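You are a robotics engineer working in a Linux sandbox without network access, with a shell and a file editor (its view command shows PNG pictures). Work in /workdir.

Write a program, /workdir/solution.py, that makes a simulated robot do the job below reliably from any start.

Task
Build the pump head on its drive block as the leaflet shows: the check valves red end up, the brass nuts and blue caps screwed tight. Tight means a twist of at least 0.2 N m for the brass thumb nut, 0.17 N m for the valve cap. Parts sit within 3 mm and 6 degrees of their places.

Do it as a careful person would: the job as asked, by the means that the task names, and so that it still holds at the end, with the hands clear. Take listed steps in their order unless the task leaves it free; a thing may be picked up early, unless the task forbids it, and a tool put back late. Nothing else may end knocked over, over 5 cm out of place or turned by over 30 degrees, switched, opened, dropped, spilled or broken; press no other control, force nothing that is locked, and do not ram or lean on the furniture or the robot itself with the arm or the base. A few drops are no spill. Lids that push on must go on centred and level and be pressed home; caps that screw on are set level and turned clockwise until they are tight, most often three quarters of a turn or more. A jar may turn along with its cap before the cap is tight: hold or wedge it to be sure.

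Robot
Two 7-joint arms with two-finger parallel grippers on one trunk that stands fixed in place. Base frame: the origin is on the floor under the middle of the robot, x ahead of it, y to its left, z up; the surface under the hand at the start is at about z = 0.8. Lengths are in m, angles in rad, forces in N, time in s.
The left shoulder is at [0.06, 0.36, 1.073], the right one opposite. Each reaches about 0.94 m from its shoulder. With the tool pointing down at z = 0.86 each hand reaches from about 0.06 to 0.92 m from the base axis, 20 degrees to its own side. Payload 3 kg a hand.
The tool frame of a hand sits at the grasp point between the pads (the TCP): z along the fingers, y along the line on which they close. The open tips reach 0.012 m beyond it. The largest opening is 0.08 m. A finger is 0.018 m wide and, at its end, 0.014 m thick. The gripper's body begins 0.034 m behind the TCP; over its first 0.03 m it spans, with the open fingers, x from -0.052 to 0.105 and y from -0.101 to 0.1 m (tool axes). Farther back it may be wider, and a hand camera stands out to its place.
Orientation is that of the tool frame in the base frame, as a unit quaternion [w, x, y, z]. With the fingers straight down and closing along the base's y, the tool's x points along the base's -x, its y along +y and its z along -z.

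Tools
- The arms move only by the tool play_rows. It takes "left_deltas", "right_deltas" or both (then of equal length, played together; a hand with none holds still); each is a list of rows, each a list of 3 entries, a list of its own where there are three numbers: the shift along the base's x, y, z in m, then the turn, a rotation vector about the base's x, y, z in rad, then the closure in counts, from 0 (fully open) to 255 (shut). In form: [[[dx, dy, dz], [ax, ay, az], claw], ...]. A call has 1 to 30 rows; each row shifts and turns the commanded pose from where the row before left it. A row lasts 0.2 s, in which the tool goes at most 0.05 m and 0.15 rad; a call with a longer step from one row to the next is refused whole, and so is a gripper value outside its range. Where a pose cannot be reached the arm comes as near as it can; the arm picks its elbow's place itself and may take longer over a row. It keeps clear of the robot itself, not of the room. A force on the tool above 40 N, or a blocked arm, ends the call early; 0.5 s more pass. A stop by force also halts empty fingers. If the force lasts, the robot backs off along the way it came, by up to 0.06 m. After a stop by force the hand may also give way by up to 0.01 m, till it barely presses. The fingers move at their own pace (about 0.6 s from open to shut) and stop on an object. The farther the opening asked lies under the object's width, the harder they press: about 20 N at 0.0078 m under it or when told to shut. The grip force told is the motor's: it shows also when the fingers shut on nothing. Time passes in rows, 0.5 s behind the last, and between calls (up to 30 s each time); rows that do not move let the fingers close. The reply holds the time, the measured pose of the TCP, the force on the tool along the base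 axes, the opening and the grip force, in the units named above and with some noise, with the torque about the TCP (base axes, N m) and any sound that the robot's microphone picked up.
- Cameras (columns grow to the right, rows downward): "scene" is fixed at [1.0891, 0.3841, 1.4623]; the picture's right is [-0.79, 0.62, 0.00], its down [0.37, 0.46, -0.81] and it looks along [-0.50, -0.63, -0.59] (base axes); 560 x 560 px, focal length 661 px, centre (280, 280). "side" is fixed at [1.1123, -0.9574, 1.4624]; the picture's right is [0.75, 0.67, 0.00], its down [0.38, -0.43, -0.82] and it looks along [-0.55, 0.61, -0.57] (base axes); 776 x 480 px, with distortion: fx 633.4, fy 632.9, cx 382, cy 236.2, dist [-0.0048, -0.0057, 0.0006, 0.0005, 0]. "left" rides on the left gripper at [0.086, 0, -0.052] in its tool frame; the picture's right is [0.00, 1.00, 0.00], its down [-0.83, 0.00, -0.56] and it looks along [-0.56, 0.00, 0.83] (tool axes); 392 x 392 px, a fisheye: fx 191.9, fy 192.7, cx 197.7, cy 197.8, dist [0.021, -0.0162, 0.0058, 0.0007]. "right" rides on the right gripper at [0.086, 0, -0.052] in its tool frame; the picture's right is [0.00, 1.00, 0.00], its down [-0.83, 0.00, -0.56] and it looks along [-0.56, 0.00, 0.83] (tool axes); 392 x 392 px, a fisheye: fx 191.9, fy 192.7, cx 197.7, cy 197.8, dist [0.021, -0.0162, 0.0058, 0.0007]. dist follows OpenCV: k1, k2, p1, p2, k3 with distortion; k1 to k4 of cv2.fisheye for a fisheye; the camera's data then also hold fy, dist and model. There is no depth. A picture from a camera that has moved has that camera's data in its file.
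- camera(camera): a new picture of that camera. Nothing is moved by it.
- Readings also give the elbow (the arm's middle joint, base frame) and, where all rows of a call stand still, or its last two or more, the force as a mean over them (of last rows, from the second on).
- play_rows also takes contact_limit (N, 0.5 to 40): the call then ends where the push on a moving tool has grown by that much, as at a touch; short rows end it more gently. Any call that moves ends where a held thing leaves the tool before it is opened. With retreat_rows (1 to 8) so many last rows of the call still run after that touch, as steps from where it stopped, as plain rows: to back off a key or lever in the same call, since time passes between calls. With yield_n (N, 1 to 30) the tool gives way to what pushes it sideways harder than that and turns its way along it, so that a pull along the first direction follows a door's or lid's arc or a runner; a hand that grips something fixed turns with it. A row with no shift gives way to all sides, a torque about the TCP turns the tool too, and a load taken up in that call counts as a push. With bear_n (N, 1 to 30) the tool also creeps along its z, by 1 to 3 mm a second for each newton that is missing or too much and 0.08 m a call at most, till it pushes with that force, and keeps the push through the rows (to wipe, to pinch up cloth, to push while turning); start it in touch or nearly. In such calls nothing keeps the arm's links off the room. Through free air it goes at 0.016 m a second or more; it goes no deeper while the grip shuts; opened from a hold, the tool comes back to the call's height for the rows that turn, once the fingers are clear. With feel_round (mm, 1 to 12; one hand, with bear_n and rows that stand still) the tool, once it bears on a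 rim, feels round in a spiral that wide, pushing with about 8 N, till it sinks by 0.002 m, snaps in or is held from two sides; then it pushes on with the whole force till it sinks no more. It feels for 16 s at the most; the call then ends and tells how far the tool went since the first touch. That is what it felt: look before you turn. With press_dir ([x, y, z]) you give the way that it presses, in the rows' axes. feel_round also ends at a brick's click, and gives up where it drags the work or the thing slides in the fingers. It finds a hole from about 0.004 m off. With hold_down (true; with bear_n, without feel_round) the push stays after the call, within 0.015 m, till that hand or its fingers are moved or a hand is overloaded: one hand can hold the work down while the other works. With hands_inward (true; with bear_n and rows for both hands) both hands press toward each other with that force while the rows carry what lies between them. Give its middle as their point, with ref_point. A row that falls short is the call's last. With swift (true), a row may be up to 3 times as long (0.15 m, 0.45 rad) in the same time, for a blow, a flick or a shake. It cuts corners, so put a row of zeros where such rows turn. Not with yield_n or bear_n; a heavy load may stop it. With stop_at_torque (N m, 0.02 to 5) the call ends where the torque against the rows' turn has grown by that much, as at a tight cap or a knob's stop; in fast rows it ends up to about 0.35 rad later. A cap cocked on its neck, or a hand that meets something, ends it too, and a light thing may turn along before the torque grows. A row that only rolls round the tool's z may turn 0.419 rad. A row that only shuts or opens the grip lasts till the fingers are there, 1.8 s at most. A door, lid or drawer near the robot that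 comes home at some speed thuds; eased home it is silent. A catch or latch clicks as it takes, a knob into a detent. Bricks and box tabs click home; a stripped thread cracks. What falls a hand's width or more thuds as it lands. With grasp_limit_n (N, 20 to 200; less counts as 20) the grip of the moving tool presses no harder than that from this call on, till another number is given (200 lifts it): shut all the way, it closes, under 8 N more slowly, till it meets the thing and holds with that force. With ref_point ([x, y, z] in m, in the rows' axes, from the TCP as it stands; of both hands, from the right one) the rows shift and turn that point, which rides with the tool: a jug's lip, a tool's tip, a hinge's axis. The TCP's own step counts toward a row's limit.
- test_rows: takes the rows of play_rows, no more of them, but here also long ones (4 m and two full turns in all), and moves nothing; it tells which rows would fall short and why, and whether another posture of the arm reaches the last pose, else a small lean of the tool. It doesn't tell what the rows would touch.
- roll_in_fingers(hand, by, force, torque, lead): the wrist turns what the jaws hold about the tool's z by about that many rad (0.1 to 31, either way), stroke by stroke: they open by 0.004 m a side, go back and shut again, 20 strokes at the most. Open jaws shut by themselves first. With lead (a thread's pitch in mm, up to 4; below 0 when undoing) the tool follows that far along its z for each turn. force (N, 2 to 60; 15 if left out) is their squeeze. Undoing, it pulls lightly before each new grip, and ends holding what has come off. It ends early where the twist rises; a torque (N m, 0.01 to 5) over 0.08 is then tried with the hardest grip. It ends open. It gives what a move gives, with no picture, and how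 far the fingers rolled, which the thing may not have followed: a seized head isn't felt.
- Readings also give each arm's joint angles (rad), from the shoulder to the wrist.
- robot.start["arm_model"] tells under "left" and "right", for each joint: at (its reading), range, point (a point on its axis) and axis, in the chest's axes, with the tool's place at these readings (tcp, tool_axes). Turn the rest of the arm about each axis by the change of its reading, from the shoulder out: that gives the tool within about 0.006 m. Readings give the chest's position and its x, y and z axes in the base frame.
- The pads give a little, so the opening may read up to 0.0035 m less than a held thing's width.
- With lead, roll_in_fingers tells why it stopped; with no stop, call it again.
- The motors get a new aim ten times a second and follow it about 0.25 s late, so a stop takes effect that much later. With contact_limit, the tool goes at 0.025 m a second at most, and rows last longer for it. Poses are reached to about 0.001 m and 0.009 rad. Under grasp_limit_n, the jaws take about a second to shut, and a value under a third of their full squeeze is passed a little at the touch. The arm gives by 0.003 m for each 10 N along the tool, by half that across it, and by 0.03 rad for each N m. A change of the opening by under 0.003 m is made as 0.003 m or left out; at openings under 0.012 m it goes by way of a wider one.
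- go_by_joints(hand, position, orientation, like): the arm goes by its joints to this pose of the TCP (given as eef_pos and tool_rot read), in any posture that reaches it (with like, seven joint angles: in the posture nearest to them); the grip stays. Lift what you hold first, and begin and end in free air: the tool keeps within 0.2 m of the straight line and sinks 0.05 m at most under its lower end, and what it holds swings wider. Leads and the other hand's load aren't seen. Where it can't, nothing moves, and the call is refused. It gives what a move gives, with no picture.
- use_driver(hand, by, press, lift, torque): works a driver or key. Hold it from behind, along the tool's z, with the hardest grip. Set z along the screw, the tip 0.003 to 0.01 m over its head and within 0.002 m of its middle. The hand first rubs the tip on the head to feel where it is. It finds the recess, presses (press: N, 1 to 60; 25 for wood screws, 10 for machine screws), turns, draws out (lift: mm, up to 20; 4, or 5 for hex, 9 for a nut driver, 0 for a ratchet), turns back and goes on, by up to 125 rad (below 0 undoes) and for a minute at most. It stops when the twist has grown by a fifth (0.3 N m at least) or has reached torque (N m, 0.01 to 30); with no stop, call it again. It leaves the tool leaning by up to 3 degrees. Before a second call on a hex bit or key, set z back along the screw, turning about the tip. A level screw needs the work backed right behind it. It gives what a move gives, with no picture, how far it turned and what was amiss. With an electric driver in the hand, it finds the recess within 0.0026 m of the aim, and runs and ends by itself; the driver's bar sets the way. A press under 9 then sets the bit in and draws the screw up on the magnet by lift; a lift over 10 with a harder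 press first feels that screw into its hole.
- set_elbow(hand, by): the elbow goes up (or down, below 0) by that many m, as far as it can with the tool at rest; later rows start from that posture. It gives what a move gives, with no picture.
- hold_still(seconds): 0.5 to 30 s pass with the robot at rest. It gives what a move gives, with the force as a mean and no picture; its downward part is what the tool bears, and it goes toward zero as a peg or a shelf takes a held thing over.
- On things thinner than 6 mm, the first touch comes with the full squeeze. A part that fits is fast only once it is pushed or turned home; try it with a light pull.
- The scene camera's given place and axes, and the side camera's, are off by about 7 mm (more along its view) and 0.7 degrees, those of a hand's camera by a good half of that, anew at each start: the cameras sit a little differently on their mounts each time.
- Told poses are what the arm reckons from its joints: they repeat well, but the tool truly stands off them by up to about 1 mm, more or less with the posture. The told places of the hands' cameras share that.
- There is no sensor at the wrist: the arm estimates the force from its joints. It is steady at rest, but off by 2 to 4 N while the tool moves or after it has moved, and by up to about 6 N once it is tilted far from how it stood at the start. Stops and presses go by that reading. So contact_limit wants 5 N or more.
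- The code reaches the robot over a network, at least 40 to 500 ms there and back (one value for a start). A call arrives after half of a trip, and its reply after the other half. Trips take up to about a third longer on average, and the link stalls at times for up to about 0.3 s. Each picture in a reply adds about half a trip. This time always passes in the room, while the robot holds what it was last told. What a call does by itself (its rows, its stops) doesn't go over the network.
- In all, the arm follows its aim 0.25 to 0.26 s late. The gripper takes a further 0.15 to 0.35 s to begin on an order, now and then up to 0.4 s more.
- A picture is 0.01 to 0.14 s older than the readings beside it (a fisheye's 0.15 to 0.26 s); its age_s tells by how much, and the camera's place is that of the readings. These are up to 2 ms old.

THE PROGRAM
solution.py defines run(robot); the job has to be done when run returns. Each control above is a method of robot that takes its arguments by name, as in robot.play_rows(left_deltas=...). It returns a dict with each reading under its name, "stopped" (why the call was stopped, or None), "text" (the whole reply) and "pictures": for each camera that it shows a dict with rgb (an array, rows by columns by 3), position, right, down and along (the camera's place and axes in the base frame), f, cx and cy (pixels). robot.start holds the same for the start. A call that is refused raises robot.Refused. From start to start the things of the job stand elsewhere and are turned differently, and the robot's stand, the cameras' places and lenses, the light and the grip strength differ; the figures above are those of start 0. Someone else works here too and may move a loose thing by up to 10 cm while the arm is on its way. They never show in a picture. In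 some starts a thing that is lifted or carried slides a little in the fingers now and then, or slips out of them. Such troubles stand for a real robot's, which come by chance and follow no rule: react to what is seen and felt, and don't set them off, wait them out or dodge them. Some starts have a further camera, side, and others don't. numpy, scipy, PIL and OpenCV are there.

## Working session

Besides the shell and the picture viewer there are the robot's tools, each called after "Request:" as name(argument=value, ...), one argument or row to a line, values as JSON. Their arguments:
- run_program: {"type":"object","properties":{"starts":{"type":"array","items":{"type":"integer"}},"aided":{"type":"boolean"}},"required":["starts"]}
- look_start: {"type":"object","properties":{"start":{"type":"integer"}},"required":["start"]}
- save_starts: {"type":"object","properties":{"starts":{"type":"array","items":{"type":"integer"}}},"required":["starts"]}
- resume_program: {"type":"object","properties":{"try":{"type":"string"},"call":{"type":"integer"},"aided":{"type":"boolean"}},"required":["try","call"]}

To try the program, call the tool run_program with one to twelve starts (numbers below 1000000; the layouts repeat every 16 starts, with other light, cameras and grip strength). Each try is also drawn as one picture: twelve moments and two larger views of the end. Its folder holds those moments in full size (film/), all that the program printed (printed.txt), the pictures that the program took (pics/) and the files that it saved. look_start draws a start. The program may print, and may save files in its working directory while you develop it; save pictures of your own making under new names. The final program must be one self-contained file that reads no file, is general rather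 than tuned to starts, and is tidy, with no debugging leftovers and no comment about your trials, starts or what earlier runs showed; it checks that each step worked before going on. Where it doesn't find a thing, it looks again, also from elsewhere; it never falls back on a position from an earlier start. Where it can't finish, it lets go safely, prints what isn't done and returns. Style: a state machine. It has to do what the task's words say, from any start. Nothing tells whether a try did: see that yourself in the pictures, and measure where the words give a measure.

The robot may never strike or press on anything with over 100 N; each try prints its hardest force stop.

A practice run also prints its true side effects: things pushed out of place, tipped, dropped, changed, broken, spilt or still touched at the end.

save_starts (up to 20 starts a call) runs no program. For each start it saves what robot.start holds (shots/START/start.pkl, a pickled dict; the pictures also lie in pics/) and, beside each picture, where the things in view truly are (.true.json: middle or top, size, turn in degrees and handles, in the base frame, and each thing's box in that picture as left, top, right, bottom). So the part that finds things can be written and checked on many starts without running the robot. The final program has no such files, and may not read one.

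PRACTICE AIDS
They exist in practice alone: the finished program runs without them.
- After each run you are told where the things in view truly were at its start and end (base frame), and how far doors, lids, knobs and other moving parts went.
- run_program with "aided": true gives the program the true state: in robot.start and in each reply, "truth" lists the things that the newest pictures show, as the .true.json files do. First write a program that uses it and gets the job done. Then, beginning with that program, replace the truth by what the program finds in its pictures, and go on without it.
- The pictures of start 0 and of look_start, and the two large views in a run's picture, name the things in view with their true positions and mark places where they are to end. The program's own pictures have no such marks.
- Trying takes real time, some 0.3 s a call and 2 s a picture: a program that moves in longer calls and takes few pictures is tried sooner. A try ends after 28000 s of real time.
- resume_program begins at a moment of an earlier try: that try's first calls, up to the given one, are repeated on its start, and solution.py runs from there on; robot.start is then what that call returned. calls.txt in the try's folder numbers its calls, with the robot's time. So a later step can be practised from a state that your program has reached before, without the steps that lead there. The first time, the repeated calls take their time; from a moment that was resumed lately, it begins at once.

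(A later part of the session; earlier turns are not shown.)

```bash
cd /workdir; cat src/00_head.py src/10_shapes.py src/20_view.py
```

```text
"""Builds the pump head on its drive block, in the order of the leaflet.

The hand cameras find the parts by their colours and outlines, and are calibrated on the
drive block.  A state machine then takes each part through the same stages: locate it, bring
it within easy reach if need be, pick it, fit it, and check the result.
Lengths are in metres, angles in radians, poses are 4 x 4 matrices in the base frame.
"""
import copy
import itertools
import math
from collections import namedtuple

import cv2
import numpy as np
from scipy.spatial import KDTree
from scipy.spatial.transform import Rotation

BENCH = 0.8
UP = np.array([0.0, 0.0, 1.0])


class Trouble(Exception):
    """A step did not go as planned."""


# ---------------------------------------------------------------------------- geometry

def frame(shift=(0, 0, 0), turn=(0, 0, 0)):
    pose = np.eye(4)
    pose[:3, :3] = Rotation.from_rotvec(turn).as_matrix()
    pose[:3, 3] = shift
    return pose


def upright(x, y, z, yaw=0.0):
    return frame((x, y, z), (0, 0, yaw))


def inverse(pose):
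    return np.linalg.inv(pose)


def apply(pose, points):
    return np.asarray(points) @ pose[:3, :3].T + pose[:3, 3]


def nudged(pose, shift=(0, 0, 0), turn=(0, 0, 0), about=None):
    """The pose turned about a point (its own origin if none) and shifted, in base axes."""
    about = pose[:3, 3] if about is None else about
    return frame(about + np.asarray(shift), turn) @ frame(-about) @ pose


def turn_between(a, b):
    return Rotation.from_matrix(b[:3, :3] @ a[:3, :3].T).as_rotvec()


def yaw_of(pose):
    return math.atan2(pose[1, 0], pose[0, 0])


def tilt_of(pose):
    return math.acos(min(1.0, max(-1.0, pose[2, 2])))


def wrap(angle):
    return (angle + math.pi) % math.tau - math.pi


def norm(vectors):
    return np.linalg.norm(vectors, axis=-1)


def unit(vectors):
    return vectors / (norm(vectors)[..., None] + 1e-12)


def grid_of(*axes):
    return np.array(list(itertools.product(*axes)))


def bearing(start, end):
    return math.atan2(end[1] - start[1], end[0] - start[0])


def heading(angle):
    return np.stack([np.cos(angle), np.sin(angle), np.zeros_like(angle, dtype=float)], -1)


# ---------------------------------------------------------------------------- shapes

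def ring(radius, z, pitch):
    """Points on a circle, with their tangents and outward normals."""
    count = max(12, round(math.tau * radius / pitch))
    out = heading(np.arange(count) * math.tau / count)
    return radius * out + z * UP, np.cross(UP, out), out


def segment(a, b, out, pitch):
    """Points on a line, with their tangents and outward normals."""
    count = max(2, round(norm(b - a) / pitch))
    along = (np.arange(count)[:, None] + 0.5) / count
    return a + along * (b - a), np.tile(unit(b - a), (count, 1)), np.tile(out, (count, 1))


def slab(start, step, low, high):
    """Where start + t * step enters and leaves the interval from low to high."""
    step = np.where(np.abs(step) < 1e-9, 1e-9, step)
    a, b = (low - start) / step, (high - start) / step
    return np.minimum(a, b), np.maximum(a, b)


class Box:
    """A box on the z axis of its place.  `edges` names the outlines that show well."""
    dark = False

    def __init__(self, length, width, z0, z1, edges="", place=None, pitch=0.004):
        self.low = np.array([-length / 2, -width / 2, z0])
        self.high = np.array([length / 2, width / 2, z1])
        self.edges, self.pitch = edges.split(), pitch
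        self.place = np.eye(4) if place is None else place

    def outline(self, eye):
        for name, z in (("top", self.high[2]), ("foot", self.low[2])):
            if name not in self.edges:
                continue
            for out in heading(np.arange(4) * math.pi / 2):
                along = np.cross(UP, out)
                middle = out * self.high + z * UP
                half = along * (abs(along @ self.high) - 0.005)
                yield segment(middle - half, middle + half, out, self.pitch)

    def hides(self, points, eye, grown):
        enter, leave = slab(points, eye - points, self.low - grown, self.high + grown)
        return np.maximum(enter.max(1), 0) < np.minimum(leave.min(1), 1)

    def cloud(self):
        counts = np.ceil((self.high - self.low) / (2 * self.pitch)).astype(int) + 1
        grid = grid_of(*map(np.linspace, self.low, self.high, counts))
        return grid[(np.isclose(grid, self.low) | np.isclose(grid, self.high)).any(1)]


class Rod:
    """A cylinder along the z axis of its place."""
    dark = False

    def __init__(self, x, radius, z0, z1, edges="", turn=(0, 0, 0), z=0.0):
        self.radius, self.z0, self.z1, self.edges = radius, z0, z1, edges.split()
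        self.place = frame((x, 0, z), turn)

    def outline(self, eye):
        if "top" in self.edges:
            yield ring(self.radius, self.z1, 0.002)
        if "foot" in self.edges:
            yield ring(self.radius, self.z0, 0.002)
        away = math.hypot(eye[0], eye[1])
        if "side" in self.edges and away > 2 * self.radius:
            for sign in (-1, 1):
                out = heading(math.atan2(eye[1], eye[0]) + sign * math.acos(self.radius / away))
                foot = out * self.radius
                yield segment(foot + self.z0 * UP, foot + self.z1 * UP, out, 0.003)

    def hides(self, points, eye, grown):
        step = eye - points
        enter, leave = slab(points[:, 2], step[:, 2], self.z0 - grown, self.z1 + grown)
        a = (step[:, :2] ** 2).sum(1) + 1e-12
        b = (step[:, :2] * points[:, :2]).sum(1) / a
        root = b * b - ((points[:, :2] ** 2).sum(1) - (self.radius + grown) ** 2) / a
        half = np.sqrt(np.maximum(root, 0))
        enter = np.maximum(np.maximum(enter, -b - half), 0)
        return (root > 0) & (enter < np.minimum(np.minimum(leave, half - b), 1))

    def cloud(self):
        levels = np.linspace(self.z0, self.z1, math.ceil((self.z1 - self.z0) / 0.008) + 1)
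        return np.vstack([ring(self.radius, z, 0.005)[0] for z in levels])


class Hole:
    """The dark mouth of a bore in a face that looks up (or down)."""
    dark = True

    def __init__(self, x, radius, z, facing=1):
        self.radius, self.facing, self.place = radius, facing, frame((x, 0, z))

    def outline(self, eye):
        if self.facing * unit(eye)[2] > 0.35:
            yield ring(self.radius, 0.0, 0.0015)


class Shape:
    """A kind of thing: its solids and holes, and the colour of its `painted` solids."""

    def __init__(self, name, solids, holes=(), colour=None, painted=None, is_round=False):
        self.name, self.solids, self.holes = name, list(solids), list(holes)
        self.colour, self.is_round = colour, is_round
        self.painted = self.solids if painted is None else self.solids[:painted]
        self.cloud = np.vstack([apply(s.place, s.cloud()) for s in self.solids])
        self.low, self.high = self.cloud.min(0), self.cloud.max(0)
        self.middle = (self.low + self.high) / 2
        self.radius = norm(self.cloud - self.middle).max()
        self.height = self.high[2]

    def hides(self, points, eye, grown, solids=None):
        hidden = np.zeros(len(points), bool)
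        for solid in self.solids if solids is None else solids:
            into = inverse(solid.place)
            hidden |= solid.hides(apply(into, points), apply(into, eye), grown)
        return hidden

    def outline(self, eye):
        """Edge points seen from `eye`, their tangents and normals, and which rim a hole."""
        found = []
        for piece in self.solids + self.holes:
            turn = piece.place[:3, :3].T
            for points, along, out in piece.outline(apply(inverse(piece.place), eye)):
                found.append((apply(piece.place, points), along @ turn, out @ turn,
                              np.full(len(points), piece.dark)))
        columns = [np.concatenate(column) for column in zip(*found)]
        shown = ~self.hides(columns[0], eye, -0.0003)
        return [column[shown] for column in columns]


BORE_X, STUD_X = 0.025, 0.068
BOTH = (-1, 1)
BLOCK = Shape(
    "drive block",
    [Box(0.2, 0.11, 0, 0.012, "top"), Box(0.16, 0.046, 0.012, 0.05, "top")]
    + [Rod(s * STUD_X, 0.0029, 0.05, 0.105, "side") for s in BOTH],
    [Hole(s * BORE_X, 0.0077, 0.05) for s in BOTH], "green", 1)
PISTON = Shape(
    "piston",
    [Rod(0, 0.0069, 0, 0.038, "top side"), Rod(0, 0.0025, 0.038, 0.066, "top side")],
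    is_round=True)
PLATE = Shape(
    "wash plate", [Box(0.156, 0.032, 0, 0.018, "top")],
    [Hole(s * x, r, 0.018) for s in BOTH for x, r in ((STUD_X, 0.0034), (BORE_X, 0.003))], "tan")
SEAL = Shape(
    "piston seal", [Rod(0, 0.0069, 0, 0.0088, "top foot side")], [Hole(0, 0.0028, 0.0088)],
    "orange", is_round=True)
HEAD = Shape(
    "pump head",
    [Box(0.156, 0.032, 0, 0.028, "top")]
    + [Rod(s * BORE_X, 0.0079, 0.028, 0.042, "top side") for s in BOTH],
    [Hole(s * x, r, z) for s in BOTH
     for x, r, z in ((STUD_X, 0.0034, 0.028), (BORE_X, 0.0053, 0.0417))])
NUT = Shape(
    "brass thumb nut", [Rod(0, 0.0128, 0.005, 0.017, "top side"), Rod(0, 0.008, 0, 0.005)],
    [Hole(0, 0.0033, 0.017)], "brass", is_round=True)
VALVE = Shape(
    "check valve",
    [Rod(0, 0.0049, 0.016, 0.024, "top foot side"), Rod(0, 0.0049, 0, 0.016, "side")],
    colour="red", painted=1, is_round=True)
CAP = Shape(
    "valve cap", [Rod(0, 0.0113, 0, 0.026, "top foot side")], [Hole(0, 0.0031, 0.0255)],
    "blue", is_round=True)
LINK = Shape(
    "link capillary",
    [Rod(s * BORE_X, 0.0065, 0.008, 0.024, "top foot side") for s in BOTH]
    + [Rod(s * BORE_X, 0.0027, 0, 0.008) for s in BOTH]
    + [Rod(s * BORE_X, 0.0015, 0.024, 0.04) for s in BOTH]
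    + [Rod(0, 0.0015, -0.019, 0.019, "side", (0, math.pi / 2, 0), 0.0452)],
    colour="tan", painted=2)
PISTON_HOLDER = Shape(
    "piston holder", [Box(0.189, 0.04, 0, 0.02, "top")],
    [Hole(x, 0.0033, 0.02) for x in (0.025, 0.075)], "white")
VALVE_HOLDER = Shape(
    "valve holder", [Box(0.075, 0.036, 0, 0.015, "top")],
    [Hole(s * 0.02, 0.0056, 0.015) for s in BOTH], "white")
LEAFLET = Shape(
    "leaflet",
    [Box(0.42, 0.298, -0.002, 0, "top", frame((0, -0.0215, 0.1345), (math.pi / 3, 0, 0)), 0.008),
     Box(0.42, 0.19, 0, 0.003, "top", pitch=0.01),
     Box(0.26, 0.08, 0, 0.15, "", frame((0, 0.04, 0)), 0.01)],
    colour="white", painted=1)


class Thing:
    """One thing on the bench, in a hand or on the block."""

    def __init__(self, shape, pose):
        self.shape, self.pose = shape, pose
        self.fitted = self.tight = False

    @property
    def middle(self):
        return apply(self.pose, self.shape.middle)

    def cloud(self):
        return apply(self.pose, self.shape.cloud)

    def hides(self, points, eye, grown=0.0005):
        sight = unit(points - eye)
        if norm(np.cross(sight, self.middle - eye)).min(initial=1.0) > self.shape.radius:
            return np.zeros(len(points), bool)
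        into = inverse(self.pose)
        return self.shape.hides(apply(into, points), apply(into, eye), grown)


# ---------------------------------------------------------------------------- pictures

CAMERA_AT = np.array([0.0865, 0.0, -0.052])
CAMERA_SLANT = 0.597


def finger_boxes(opening):
    """The fingers in the tool frame, as (low corner, high corner)."""
    boxes = []
    for sign in BOTH:
        for wide, inner, outer, z0, z1 in ((0.0092, 0, 0.014, -0.012, 0.012),
                                           (0.0115, 0.003, 0.021, -0.018, -0.008),
                                           (0.0115, 0.003, 0.028, -0.034, -0.018)):
            y0, y1 = sorted(sign * (opening / 2 + y) for y in (inner, outer))
            boxes.append((np.array([-wide, y0, z0]), np.array([wide, y1, z1])))
    return boxes


PALM = (np.array([-0.032, -0.102, -0.1]), np.array([0.032, 0.102, -0.034]))
PALM_SPOTS = np.array([(0.028, y, z) for y in np.linspace(-0.012, 0.012, 9) for z in (-0.052, -0.058)])
# The hue of each paint and its latitude, in degrees, and the chroma from which it counts.
PAINTS = {"red": (2, 8, 22), "orange": (18, 7, 30), "brass": (43, 7, 35), "tan": (37, 9, 14),
          "green": (107, 25, 6), "blue": (-136, 20, 22)}


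def sample(image, pixels, order=cv2.INTER_LINEAR):
    """The image's values at any array of pixel places."""
    flat = pixels.reshape(-1, 2).astype(np.float32)
    padded = np.zeros((max(1, math.ceil(len(flat) / 512)) * 512, 2), np.float32)
    padded[:len(flat)] = flat
    values = cv2.remap(image, padded.reshape(-1, 512, 2), None, order,
                       borderMode=cv2.BORDER_REPLICATE)
    values = values.reshape(len(padded), -1)[:len(flat)]
    return values.reshape(pixels.shape[:-1] + image.shape[2:])


class Mount:
    """How a hand camera truly sits, against its told place: shift and turn in its own axes."""

    def __init__(self):
        self.error = np.zeros(6)
        self.pose = np.eye(4)
        self.told, self.count = np.eye(4), 0

    def note(self, told):
        """Averages the camera's told place in the tool frame, for the readings are noisy."""
        self.count += 1
        self.told = nudged(self.told, (told - self.told)[:3, 3] / self.count,
                           turn_between(self.told, told) / self.count)

    def correct(self, step):
        self.error = self.error + step
        self.pose = frame(self.error[:3], self.error[3:])


class View:
    """A picture of a hand camera, with the hand's state when it was taken."""

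    def __init__(self, picture, mount, tool, opening):
        left, _, right = np.linalg.svd(np.array([picture[k] for k in ("right", "down", "along")]).T)
        self.told = frame(picture["position"])
        self.told[:3, :3] = left @ right
        mount.note(inverse(tool) @ self.told)
        self.mount, self.tool, self.opening = mount, self.told @ inverse(mount.told), opening
        self.focal = np.array([picture["f"], picture["fy"]])
        self.centre = np.array([picture["cx"], picture["cy"]])
        self.lens = np.append(np.asarray(picture["dist"])[3::-1], 1.0)
        self.rgb = np.asarray(picture["rgb"])[..., :3].astype(np.float32)
        white = np.median(sample(self.rgb, self.project(apply(self.tool, PALM_SPOTS))), 0) + 1
        self.brightness = white.mean()
        self.rgb *= (self.brightness / white).astype(np.float32)
        smooth = cv2.GaussianBlur(self.rgb, (0, 0), 0.6)
        self.slopes = [cv2.Scharr(smooth, -1, *way, scale=1 / 32) for way in ((1, 0), (0, 1))]
        self.maps = {}

    @property
    def pose(self):
        return self.told @ self.mount.pose

    @property
    def eye(self):
        return self.pose[:3, 3]

    def in_hand(self):
        """The same view with the tool frame for its world."""
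        view = copy.copy(self)
        view.told, view.tool = inverse(self.tool) @ self.told, np.eye(4)
        return view

    def project(self, points):
        local = apply(inverse(self.pose), points)
        aside = np.hypot(local[..., 0], local[..., 1]) + 1e-12
        angle = np.arctan2(aside, local[..., 2])
        scale = angle * np.polyval(self.lens, angle * angle) / aside
        return local[..., :2] * scale[..., None] * self.focal + self.centre

    def shows(self, points, margin=3.0):
        """Which points lie in the picture and are not behind the hand."""
        pixels = self.project(points)
        last = np.array(self.rgb.shape[1::-1]) - 1 - margin
        shown = ((pixels > margin) & (pixels < last)).all(1)
        shown &= norm((pixels - self.centre) / self.focal) < 1.04 - margin / self.focal[0]
        into = inverse(self.tool)
        local, eye = apply(into, points[shown]), apply(into, self.eye)
        free = np.ones(len(local), bool)
        for low, high in finger_boxes(self.opening + 0.002) + [PALM]:
            enter, leave = slab(local, eye - local, low - 0.001, high + 0.001)
            free &= np.maximum(enter.max(1), 0) >= np.minimum(leave.min(1), 1)
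        shown[shown] = free
        return shown

    def map(self, kind):
        """The picture's likeness to a paint or, for "edges", the products of its slopes."""
        if kind not in self.maps:
            red, green, blue = cv2.split(self.rgb)
            if kind == "edges":
                gx, gy = self.slopes
                values = cv2.merge([(a * b).sum(-1) for a, b in ((gx, gx), (gx, gy), (gy, gy))])
            elif kind == "white":
                light = cv2.morphologyEx(green, cv2.MORPH_CLOSE, np.ones((5, 5)))
                values = np.clip((light / self.brightness - 0.45) / 0.25, 0, 1)
            else:
                hue, latitude, least = PAINTS[kind]
                chroma = red - (green + blue) / 2 + 0.866j * (green - blue)
                off = np.angle(chroma * np.exp(-1j * math.radians(hue)), deg=True) / latitude
                power = np.abs(chroma) ** 2
                values = np.exp(-0.5 * off ** 2) * power / (power + least ** 2)
            self.maps[kind] = cv2.GaussianBlur(values.astype(np.float32), (0, 0), 0.7)
        return self.maps[kind]

    def edge_choices(self, pixels, normals, dark, reach):
        """Edges across each normal, within `reach` pixels: their offsets and their merits."""
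        steps = np.arange(-math.ceil(2 * reach) - 1, math.ceil(2 * reach) + 2) / 2
        places = pixels[:, None] + steps[:, None] * normals[:, None]
        gx, gy = (sample(slope, places, cv2.INTER_CUBIC) for slope in self.slopes)
        nx, ny = normals[:, 0, None, None], normals[:, 1, None, None]
        across = gx * nx + gy * ny
        strength = norm(across)
        before, here, after = strength[:, :-2], strength[:, 1:-1], strength[:, 2:]
        peak = (here > before) & (here >= after)
        peak &= ~dark[:, None] | (across.sum(-1)[:, 1:-1] > 0)
        offsets = steps[1:-1] + peak * 0.25 * (after - before) / np.maximum(
            2 * here - before - after, 1e-6)
        clean = np.maximum(here - 1.2 * norm(gx * ny - gy * nx)[:, 1:-1] - 2.0, 0)
        return offsets, peak * clean / (clean + 8.0)


# ---------------------------------------------------------------------------- fitting outlines

ON_BENCH = np.array([0.01, 0.01, 0.0004, 0.002, 0.002, 0.2])
MOUNT_SPREAD = np.array([0.004] * 3 + [0.007] * 3)
ARM_SPREAD = np.array([0.0002] * 3 + [0.0007] * 3)
PIXEL_NOISE = 0.6


def in_sight(points, view, blockers, owner):
    """Which points of a thing show in a view, with no other thing before them."""
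    shown = view.shows(points)
    for other in blockers:
        if other is not owner:
            shown &= ~other.hides(points, view.eye)
    return shown


class Match:
    """A thing's outline in one view, with the picture's edges near it."""

    def __init__(self, thing, view, blockers, reach):
        eye = view.eye
        points, along, out, dark = thing.shape.outline(apply(inverse(thing.pose), eye))
        points = apply(thing.pose, points)
        shown = in_sight(points, view, blockers, thing)
        points, self.dark, turn = points[shown], dark[shown], thing.pose[:3, :3].T
        self.pixels = view.project(points)
        slope = (view.project(points[:, None] + 1e-5 * np.eye(3)) - self.pixels[:, None]) / 1e-5
        tangent = np.einsum("ni,nij->nj", along[shown] @ turn, slope)
        normals = unit(tangent[:, ::-1] * [1, -1])
        gain = np.einsum("nij,nj->ni", slope, normals)
        sign = np.where((gain * (out[shown] @ turn)).sum(1) < 0, -1.0, 1.0)[:, None]
        normals, gain = normals * sign, gain * sign
        self.offsets, self.merits = view.edge_choices(self.pixels, normals, self.dark, reach)
        self.by_thing = np.hstack([gain, np.cross(points - thing.middle, gain)])
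        axes = view.pose[:3, :3]
        self.by_camera = -np.hstack([gain @ axes, np.cross(points - eye, gain) @ axes])

    def pull(self, moved, blur):
        """Where the edges draw each point, once it has moved so far, and how firmly."""
        near = self.merits * np.exp(-0.5 * ((self.offsets - moved[:, None]) / blur) ** 2)
        total = near.sum(1) + 1e-9
        return (near * self.offsets).sum(1) / total, total / (total + 0.15)


def fit(things, views, spread=ON_BENCH, reach=5.0, blockers=(), calibrate=False, axes=None):
    """Moves the things till their outlines lie on the edges in the views.

    `spread` tells how far each may plausibly shift and turn, along `axes` (the base's if none).
    With `calibrate` the cameras' mounts are corrected along with them.
    """
    axes = np.kron(np.eye(2), np.eye(3) if axes is None else axes)
    mounts = list(dict.fromkeys(view.mount for view in views)) if calibrate else []
    owners = list(things) + mounts + (list(views) if len(views) > 1 else [])
    slot = {owner: np.arange(6) + 6 * i for i, owner in enumerate(owners)}
    stiffness = np.diag(np.tile(ARM_SPREAD ** -2.0, len(owners)))
    so_far = np.zeros(6 * len(owners))
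    for thing in things:
        stiffness[np.ix_(slot[thing], slot[thing])] = axes @ np.diag(spread ** -2.0) @ axes.T
    for mount in mounts:
        stiffness[slot[mount], slot[mount]] = MOUNT_SPREAD ** -2.0
        so_far[slot[mount]] = mount.error
    for span in (reach, max(2.5, reach / 2), 2.0):
        terms = []
        for thing, view in itertools.product(things, views):
            match = Match(thing, view, blockers, span)
            cameras = [owner for owner in (view.mount, view) if owner in slot]
            terms.append((match, np.concatenate([slot[o] for o in [thing] + cameras]),
                          np.hstack([match.by_thing] + [match.by_camera] * len(cameras))))
        step = np.zeros(len(so_far))
        for blur in np.geomspace(0.6 * span, 0.7, 7):
            normal, force = stiffness.copy(), -stiffness @ so_far
            for match, columns, rows in terms:
                target, weight = match.pull(rows @ step[columns], blur)
                weighted = rows.T * weight / PIXEL_NOISE ** 2
                normal[np.ix_(columns, columns)] += weighted @ rows
                force[columns] += weighted @ target
            step = np.linalg.solve(normal, force)
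        for thing in things:
            move = step[slot[thing]]
            thing.pose = nudged(thing.pose, move[:3], move[3:], thing.middle)
        for mount in mounts:
            mount.correct(step[slot[mount]])
        for owner in list(things) + mounts:
            so_far[slot[owner]] += step[slot[owner]]


def support(thing, views, blockers=()):
    """The share of the thing's outline that lies on edges in the views (0 if it hardly shows)."""
    found = []
    for view in views:
        match = Match(thing, view, blockers, 2.0)
        found.append(match.pull(np.zeros(len(match.pixels)), 0.7)[1])
    found = np.concatenate(found) if found else []
    return float(np.mean(found)) if len(found) >= 8 else 0.0
```

```bash
cd /workdir; cat src/30_find.py src/35_scene.py
```

```text
# ---------------------------------------------------------------------------- finding things

CELL = 0.002
LEVEL = 0.006
WORK_AREA = (np.array([0.24, -0.8]), np.array([1.12, 0.8]))
Mark = namedtuple("Mark", "kind points weights")
Find = namedtuple("Find", "merit thing")


class Chart:
    """Maps of a patch of the bench from above, at any height, fused from several views."""
    MESH = 8

    def __init__(self, views, low, high, blockers=()):
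        self.views, self.low, self.blockers = views, low, blockers
        self.size = np.ceil((high - low) / CELL / self.MESH).astype(int)
        knots = np.moveaxis(np.indices(self.size), 0, -1) * self.MESH + (self.MESH - 1) / 2
        self.knots = low + knots * CELL
        self.layers = {}

    def sightings(self, height):
        """For each view: the window that it covers, the pixel of each cell there, and its weight."""
        points = np.dstack([self.knots, np.full(self.size, BENCH + height)]).reshape(-1, 3)
        for view in self.views:
            away = norm(points - view.eye)
            weight = (view.eye[2] - BENCH - height) / away ** 3 * view.shows(points) * (away < 0.62)
            for blocker in self.blockers:
                weight[blocker.hides(points, view.eye, 0.006)] = 0
            weight = np.maximum(weight, 0).reshape(self.size).astype(np.float32)
            x, y, wide, high = cv2.boundingRect((weight > 0).astype(np.uint8))
            if wide:
                window = np.s_[y:y + high, x:x + wide]
                pixels = view.project(points.reshape(*self.size, 3)[window]).astype(np.float32)
                yield (view, np.s_[y * self.MESH:(y + high) * self.MESH, x * self.MESH:(x + wide) * self.MESH],
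                       *(cv2.resize(a, None, fx=self.MESH, fy=self.MESH) for a in (pixels, weight[window])))

    def layer(self, kind, level):
        """The likeness to a paint, or the edges as complex numbers at twice their normal's angle."""
        if (kind, level) not in self.layers:
            total = np.zeros(self.size * self.MESH, np.complex64 if kind == "edges" else np.float32)
            weights = np.full(total.shape, 0.5, np.float32)
            for view, window, pixels, weight in self.sightings(level * LEVEL):
                values = cv2.remap(view.map(kind), pixels, None, cv2.INTER_LINEAR)
                if kind == "edges":
                    uu, uv, vv = cv2.split(values)
                    by_x, by_y = np.gradient(pixels, axis=(0, 1))
                    u, v = np.moveaxis(by_x + 1j * by_y, -1, 0)
                    field = uu * u * u + 2 * uv * u * v + vv * v * v
                    values = field / (np.abs(field) + 1e-6) * (uu + vv) / (uu + vv + 60)
                total[window] += weight * values
                weights[window] += weight
            self.layers[kind, level] = total / weights
        return self.layers[kind, level]

    def peaks(self, marks, turns, stride, count):
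        """The places and turns in which marks agree best with the maps, as (score, x, y, turn)."""
        border = math.ceil(max(norm(mark.points[:, :2]).max() for mark in marks) / CELL / stride)
        rows, columns = self.size * self.MESH // stride
        padded = {}

        def shifted(kind, point):
            key = kind, round(point[2] / LEVEL)
            if key not in padded:
                coarse = self.layer(*key)[:rows * stride, :columns * stride]
                padded[key] = np.pad(coarse.reshape(rows, stride, columns, stride).mean((1, 3)), border)
            i, j = np.rint(point[:2] / CELL / stride).astype(int) + border
            return padded[key][i:i + rows, j:j + columns]

        best, best_turn = np.zeros((2, rows, columns), np.float32)
        for turn in turns:
            score = np.zeros((rows, columns), np.float32)
            for kind, points, weights in marks:
                weights = np.conj(weights * np.exp(2j * turn)) if kind == "edges" else weights
                for point, weight in zip(apply(upright(0, 0, 0, turn), points), weights.tolist()):
                    score += (weight * shifted(kind, point)).real
            best_turn[score > best] = turn
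            best = np.maximum(best, score)
        tops = np.argwhere((best == cv2.dilate(best, np.ones((9, 9)))) & (best > 0.15))
        tops = sorted(tops, key=lambda top: -best[tuple(top)])[:count]
        return [(best[tuple(top)], *(self.low + (top * stride + (stride - 1) / 2) * CELL),
                 best_turn[tuple(top)]) for top in tops]


def thinned(points, most=60):
    return points[np.unique(np.linspace(0, len(points) - 1, most).astype(int))]


def edge_mark(shape, rest):
    """The level outlines of a shape in a resting pose, as they show from above."""
    points, along, _, _ = shape.outline(apply(inverse(rest), apply(rest, shape.middle) + UP))
    along = along @ rest[:3, :3].T
    kept = thinned(np.flatnonzero(np.abs(along[:, 2]) < 0.3), 90)
    return Mark("edges", apply(rest, points[kept]), -(along[kept] @ [1, 1j, 0]) ** 2 / len(kept))


def top_of(solids, pose):
    return max(apply(pose @ solid.place, solid.cloud())[:, 2].max() for solid in solids)


def paint_mark(shape, pose):
    """Points within the paint of a shape, as it shows from above, and points close around it."""
    if shape is LEAFLET:
        sheet = grid_of(np.linspace(-0.23, 0.23, 11), (-0.13, -0.1, -0.06, 0, 0.08), [0])
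        ahead = np.linspace((-0.19, -0.115, 0), (0.19, -0.115, 0), 9)
        local = np.vstack([apply(shape.painted[0].place, sheet), ahead])
        points, within = apply(pose, local), (np.abs(local[:, 0]) < 0.2) & (local[:, 2] > 0)
    else:
        top, middle = top_of(shape.painted, pose), apply(pose, shape.middle)
        steps = np.arange(-shape.radius - 0.008, shape.radius + 0.008, 0.0015)
        points = grid_of(middle[0] + steps, middle[1] + steps, [middle[2] - shape.radius])
        local, eye = apply(inverse(pose), points), apply(inverse(pose), middle + 100 * UP)
        within, close, about = (shape.hides(local, eye, grown, shape.painted)
                                for grown in (-0.001, 0.003, 0.006))
        covers = [solid for solid in shape.solids if top_of([solid], pose) > top + 0.02]
        within &= ~shape.hides(local, eye, 0.0, covers)
        kept = np.append(thinned(np.flatnonzero(within), 40),
                         thinned(np.flatnonzero(about & ~close), 30))
        points, within = points[kept], within[kept]
        points[:, 2] = top - 0.004
    return Mark(shape.colour, points, np.where(within, 1 / within.sum(), -0.7 / (~within).sum()))


def best_views(thing, views, blockers):
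    """The views that show a thing from nearest by."""
    points = thinned(thing.cloud(), 20)
    worth = {view: in_sight(points, view, blockers, thing).mean() / norm(thing.middle - view.eye)
             for view in views}
    best = sorted(views, key=worth.get, reverse=True)[:8 if thing.shape is LEAFLET else 4]
    return [view for view in best if worth[view] > 0]


def paint_share(thing, views, blockers):
    """How well a thing's place in the views has its colour, against its surroundings."""
    kind, points, signs = paint_mark(thing.shape, thing.pose)
    total, weights = np.zeros(len(points)), np.full(len(points), 0.3)
    for view in views:
        weight = in_sight(points, view, blockers, thing) / norm(points - view.eye) ** 2
        total += weight * sample(view.map(kind), view.project(points))
        weights += weight
    return max(0.0, total / weights @ signs)


def rating(thing, views, blockers):
    """From 0 to 1, how well the views show a thing at its pose, by its outline and its colour."""
    edges = support(thing, views, blockers)
    if thing.shape.colour is None:
        return edges
    return (edges ** 2 * paint_share(thing, views, blockers)) ** (1 / 3)


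def try_guess(shape, pose, views, blockers, spread=ON_BENCH, reach=4.0):
    """Refines a guess at a thing's pose on the views, and rates it."""
    thing = Thing(shape, pose)
    views = best_views(thing, views, blockers)
    if not views:
        return Find(0.0, thing)
    fit([thing], views, spread, reach, blockers)
    return Find(rating(thing, views, blockers), thing)


def spot(shape, chart, count, rest=np.eye(4), reach=4.0):
    """The likeliest places of a shape that rests on the bench, each refined and rated."""
    marks = [edge_mark(shape, rest)] + ([paint_mark(shape, rest)] if shape.colour else [])
    extent = norm(marks[0].points[:, :2]).max()
    stride = 1 + int(extent / 0.06)
    standing = abs(rest[2, 2]) > 0.9
    circle = math.pi if standing and shape is not LEAFLET else math.tau
    steps = 1 if standing and shape.is_round else math.ceil(circle * extent / (1.5 * stride * CELL))
    finds = []
    for score, x, y, turn in chart.peaks(marks, np.arange(steps) * circle / steps, stride, count):
        merit, thing = try_guess(shape, upright(x, y, BENCH, turn) @ rest, chart.views,
                                 chart.blockers, reach=reach)
        finds.append(Find((merit ** 3 * score / len(marks)) ** 0.25, thing))
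    return finds


def ranked(finds):
    return sorted(finds, key=lambda find: -find.merit)

# ---------------------------------------------------------------------------- what is known

STOCK = {PISTON_HOLDER: 1, VALVE_HOLDER: 1, PLATE: 1, HEAD: 1, CAP: 2, NUT: 2, LINK: 1, SEAL: 2,
         VALVE: 2, PISTON: 2}
POCKETS = {PISTON: (PISTON_HOLDER, (-0.075, -0.03, 0.03, 0.075)),
           VALVE: (VALVE_HOLDER, (-0.02, 0.02))}
POCKET_FLOOR = 0.006
CLOSE_UP = np.array([0.003, 0.003, 0.001, 0.002, 0.002, 0.05])
SEEN = 0.42  # the rating from which a thing counts as seen
NOTHING = np.zeros((0, 3))


def overlap(a, b):
    """Whether the middle of one thing lies over the other."""
    return any(box_gap(apply(inverse(two.pose), np.append(one.middle[:2], two.middle[2])),
                       two.shape.low, two.shape.high) < 0.004 for one, two in ((a, b), (b, a)))


def around(point, distance):
    return point[:2] - distance, point[:2] + distance


class Scene:
    """The things that have been found, with their poses."""

    def __init__(self):
        self.things = []

    def all_of(self, shape):
        return [thing for thing in self.things if thing.shape is shape]

    @property
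    def block(self):
        return self.all_of(BLOCK)[0]

    def missing(self):
        return [shape for shape in STOCK if len(self.all_of(shape)) < STOCK[shape]]

    def others(self, *things):
        return [thing for thing in self.things if thing not in things]

    def cloud(self, *but):
        return np.vstack([NOTHING] + [thing.cloud() for thing in self.others(*but)])

    def move(self, thing, pose):
        """Notes a new pose.  The fitted parts go along with the block."""
        for part in self.things:
            if part.fitted and thing.shape is BLOCK:
                part.pose = pose @ inverse(thing.pose) @ part.pose
        thing.pose = pose

    def measure(self, thing, views, spread=CLOSE_UP):
        """Refines a thing's pose.  Tells whether the views show it there."""
        merit, found = try_guess(thing.shape, thing.pose, views, self.others(thing), spread, 5.0)
        note("measure", thing, found, merit, views)
        if merit > SEEN:
            self.move(thing, found.pose)
        return merit > SEEN

    def calibrate(self, block, views):
        """Corrects the cameras' mounts on the block.  Tells whether the views then agree."""
        before = {view.mount: view.mount.error for view in views}
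        trial = Thing(BLOCK, block.pose)
        for reach in (9, 4):
            fit([trial], views, reach=reach, blockers=self.others(block), calibrate=True)
        merit = rating(trial, views, self.others(block))
        note("calibrate", merit, trial, views)
        if merit > SEEN:
            self.move(block, trial.pose)
        else:
            for mount, error in before.items():
                mount.correct(error - mount.error)
        return merit > SEEN

    def find_landmarks(self, views):
        """Finds the block and the leaflet, and roughly calibrates the cameras."""
        self.things = []
        finds = ranked(spot(BLOCK, Chart(views, *WORK_AREA), 3, reach=8))
        block = next((thing for _, thing in finds if self.calibrate(thing, views)), None)
        if block is None:
            raise Trouble("the drive block is not to be seen")
        finds = ranked(Find(support(thing, best_views(thing, views, [])), thing)
                       for _, thing in spot(LEAFLET, Chart(views, *WORK_AREA), 5, reach=10))
        note("leaflet", finds)
        if not finds or finds[0].merit < 0.55:
            raise Trouble("the leaflet is not to be seen")
        self.things = [block, finds[0].thing]

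    def follow_block(self, views):
        """Finds the block again, near where it was."""
        block = self.block
        finds = ranked(spot(BLOCK, Chart(views, *around(block.middle, 0.25)), 3, reach=6))
        note("block", finds)
        if finds and finds[0].merit > SEEN:
            pose = finds[0].thing.pose
            self.move(block, pose @ upright(0, 0, 0, math.pi * (pose[:3, 0] @ block.pose[:3, 0] < 0)))

    def check_stock(self, views, area, held=None):
        """Follows the block if it has been moved, and forgets loose things that are gone."""
        for thing in self.others(held, *self.all_of(LEAFLET)):
            within = (area[0] < thing.middle[:2]).all() and (thing.middle[:2] < area[1]).all()
            if thing.fitted or not within or not best_views(thing, views, self.things):
                continue
            if self.measure(thing, views):
                continue
            if thing.shape is BLOCK:
                self.follow_block(views)
            else:
                self.things.remove(thing)

    def in_pockets(self, shape, views):
        holder, pockets = POCKETS.get(shape, (None, ()))
        return [try_guess(shape, thing.pose @ frame((x, 0, POCKET_FLOOR)), views, self.things, CLOSE_UP)
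                for thing, x in itertools.product(self.all_of(holder), pockets)]

    def take_stock(self, views, area):
        """Looks in the views for what is missing, the larger things first."""
        chart = Chart(views, *area, self.all_of(BLOCK) + self.all_of(LEAFLET))
        for shape in self.missing():
            finds = [find for find in spot(shape, chart, STOCK[shape] + 5)
                     if not any(overlap(find.thing, thing) for thing in self.things)]
            finds = ranked(finds + self.in_pockets(shape, views))
            note("stock", shape, finds)
            for merit, found in finds:
                known = self.all_of(shape)
                if merit > SEEN and len(known) < STOCK[shape] and not any(
                        overlap(found, thing) for thing in known):
                    self.things.append(found)
```

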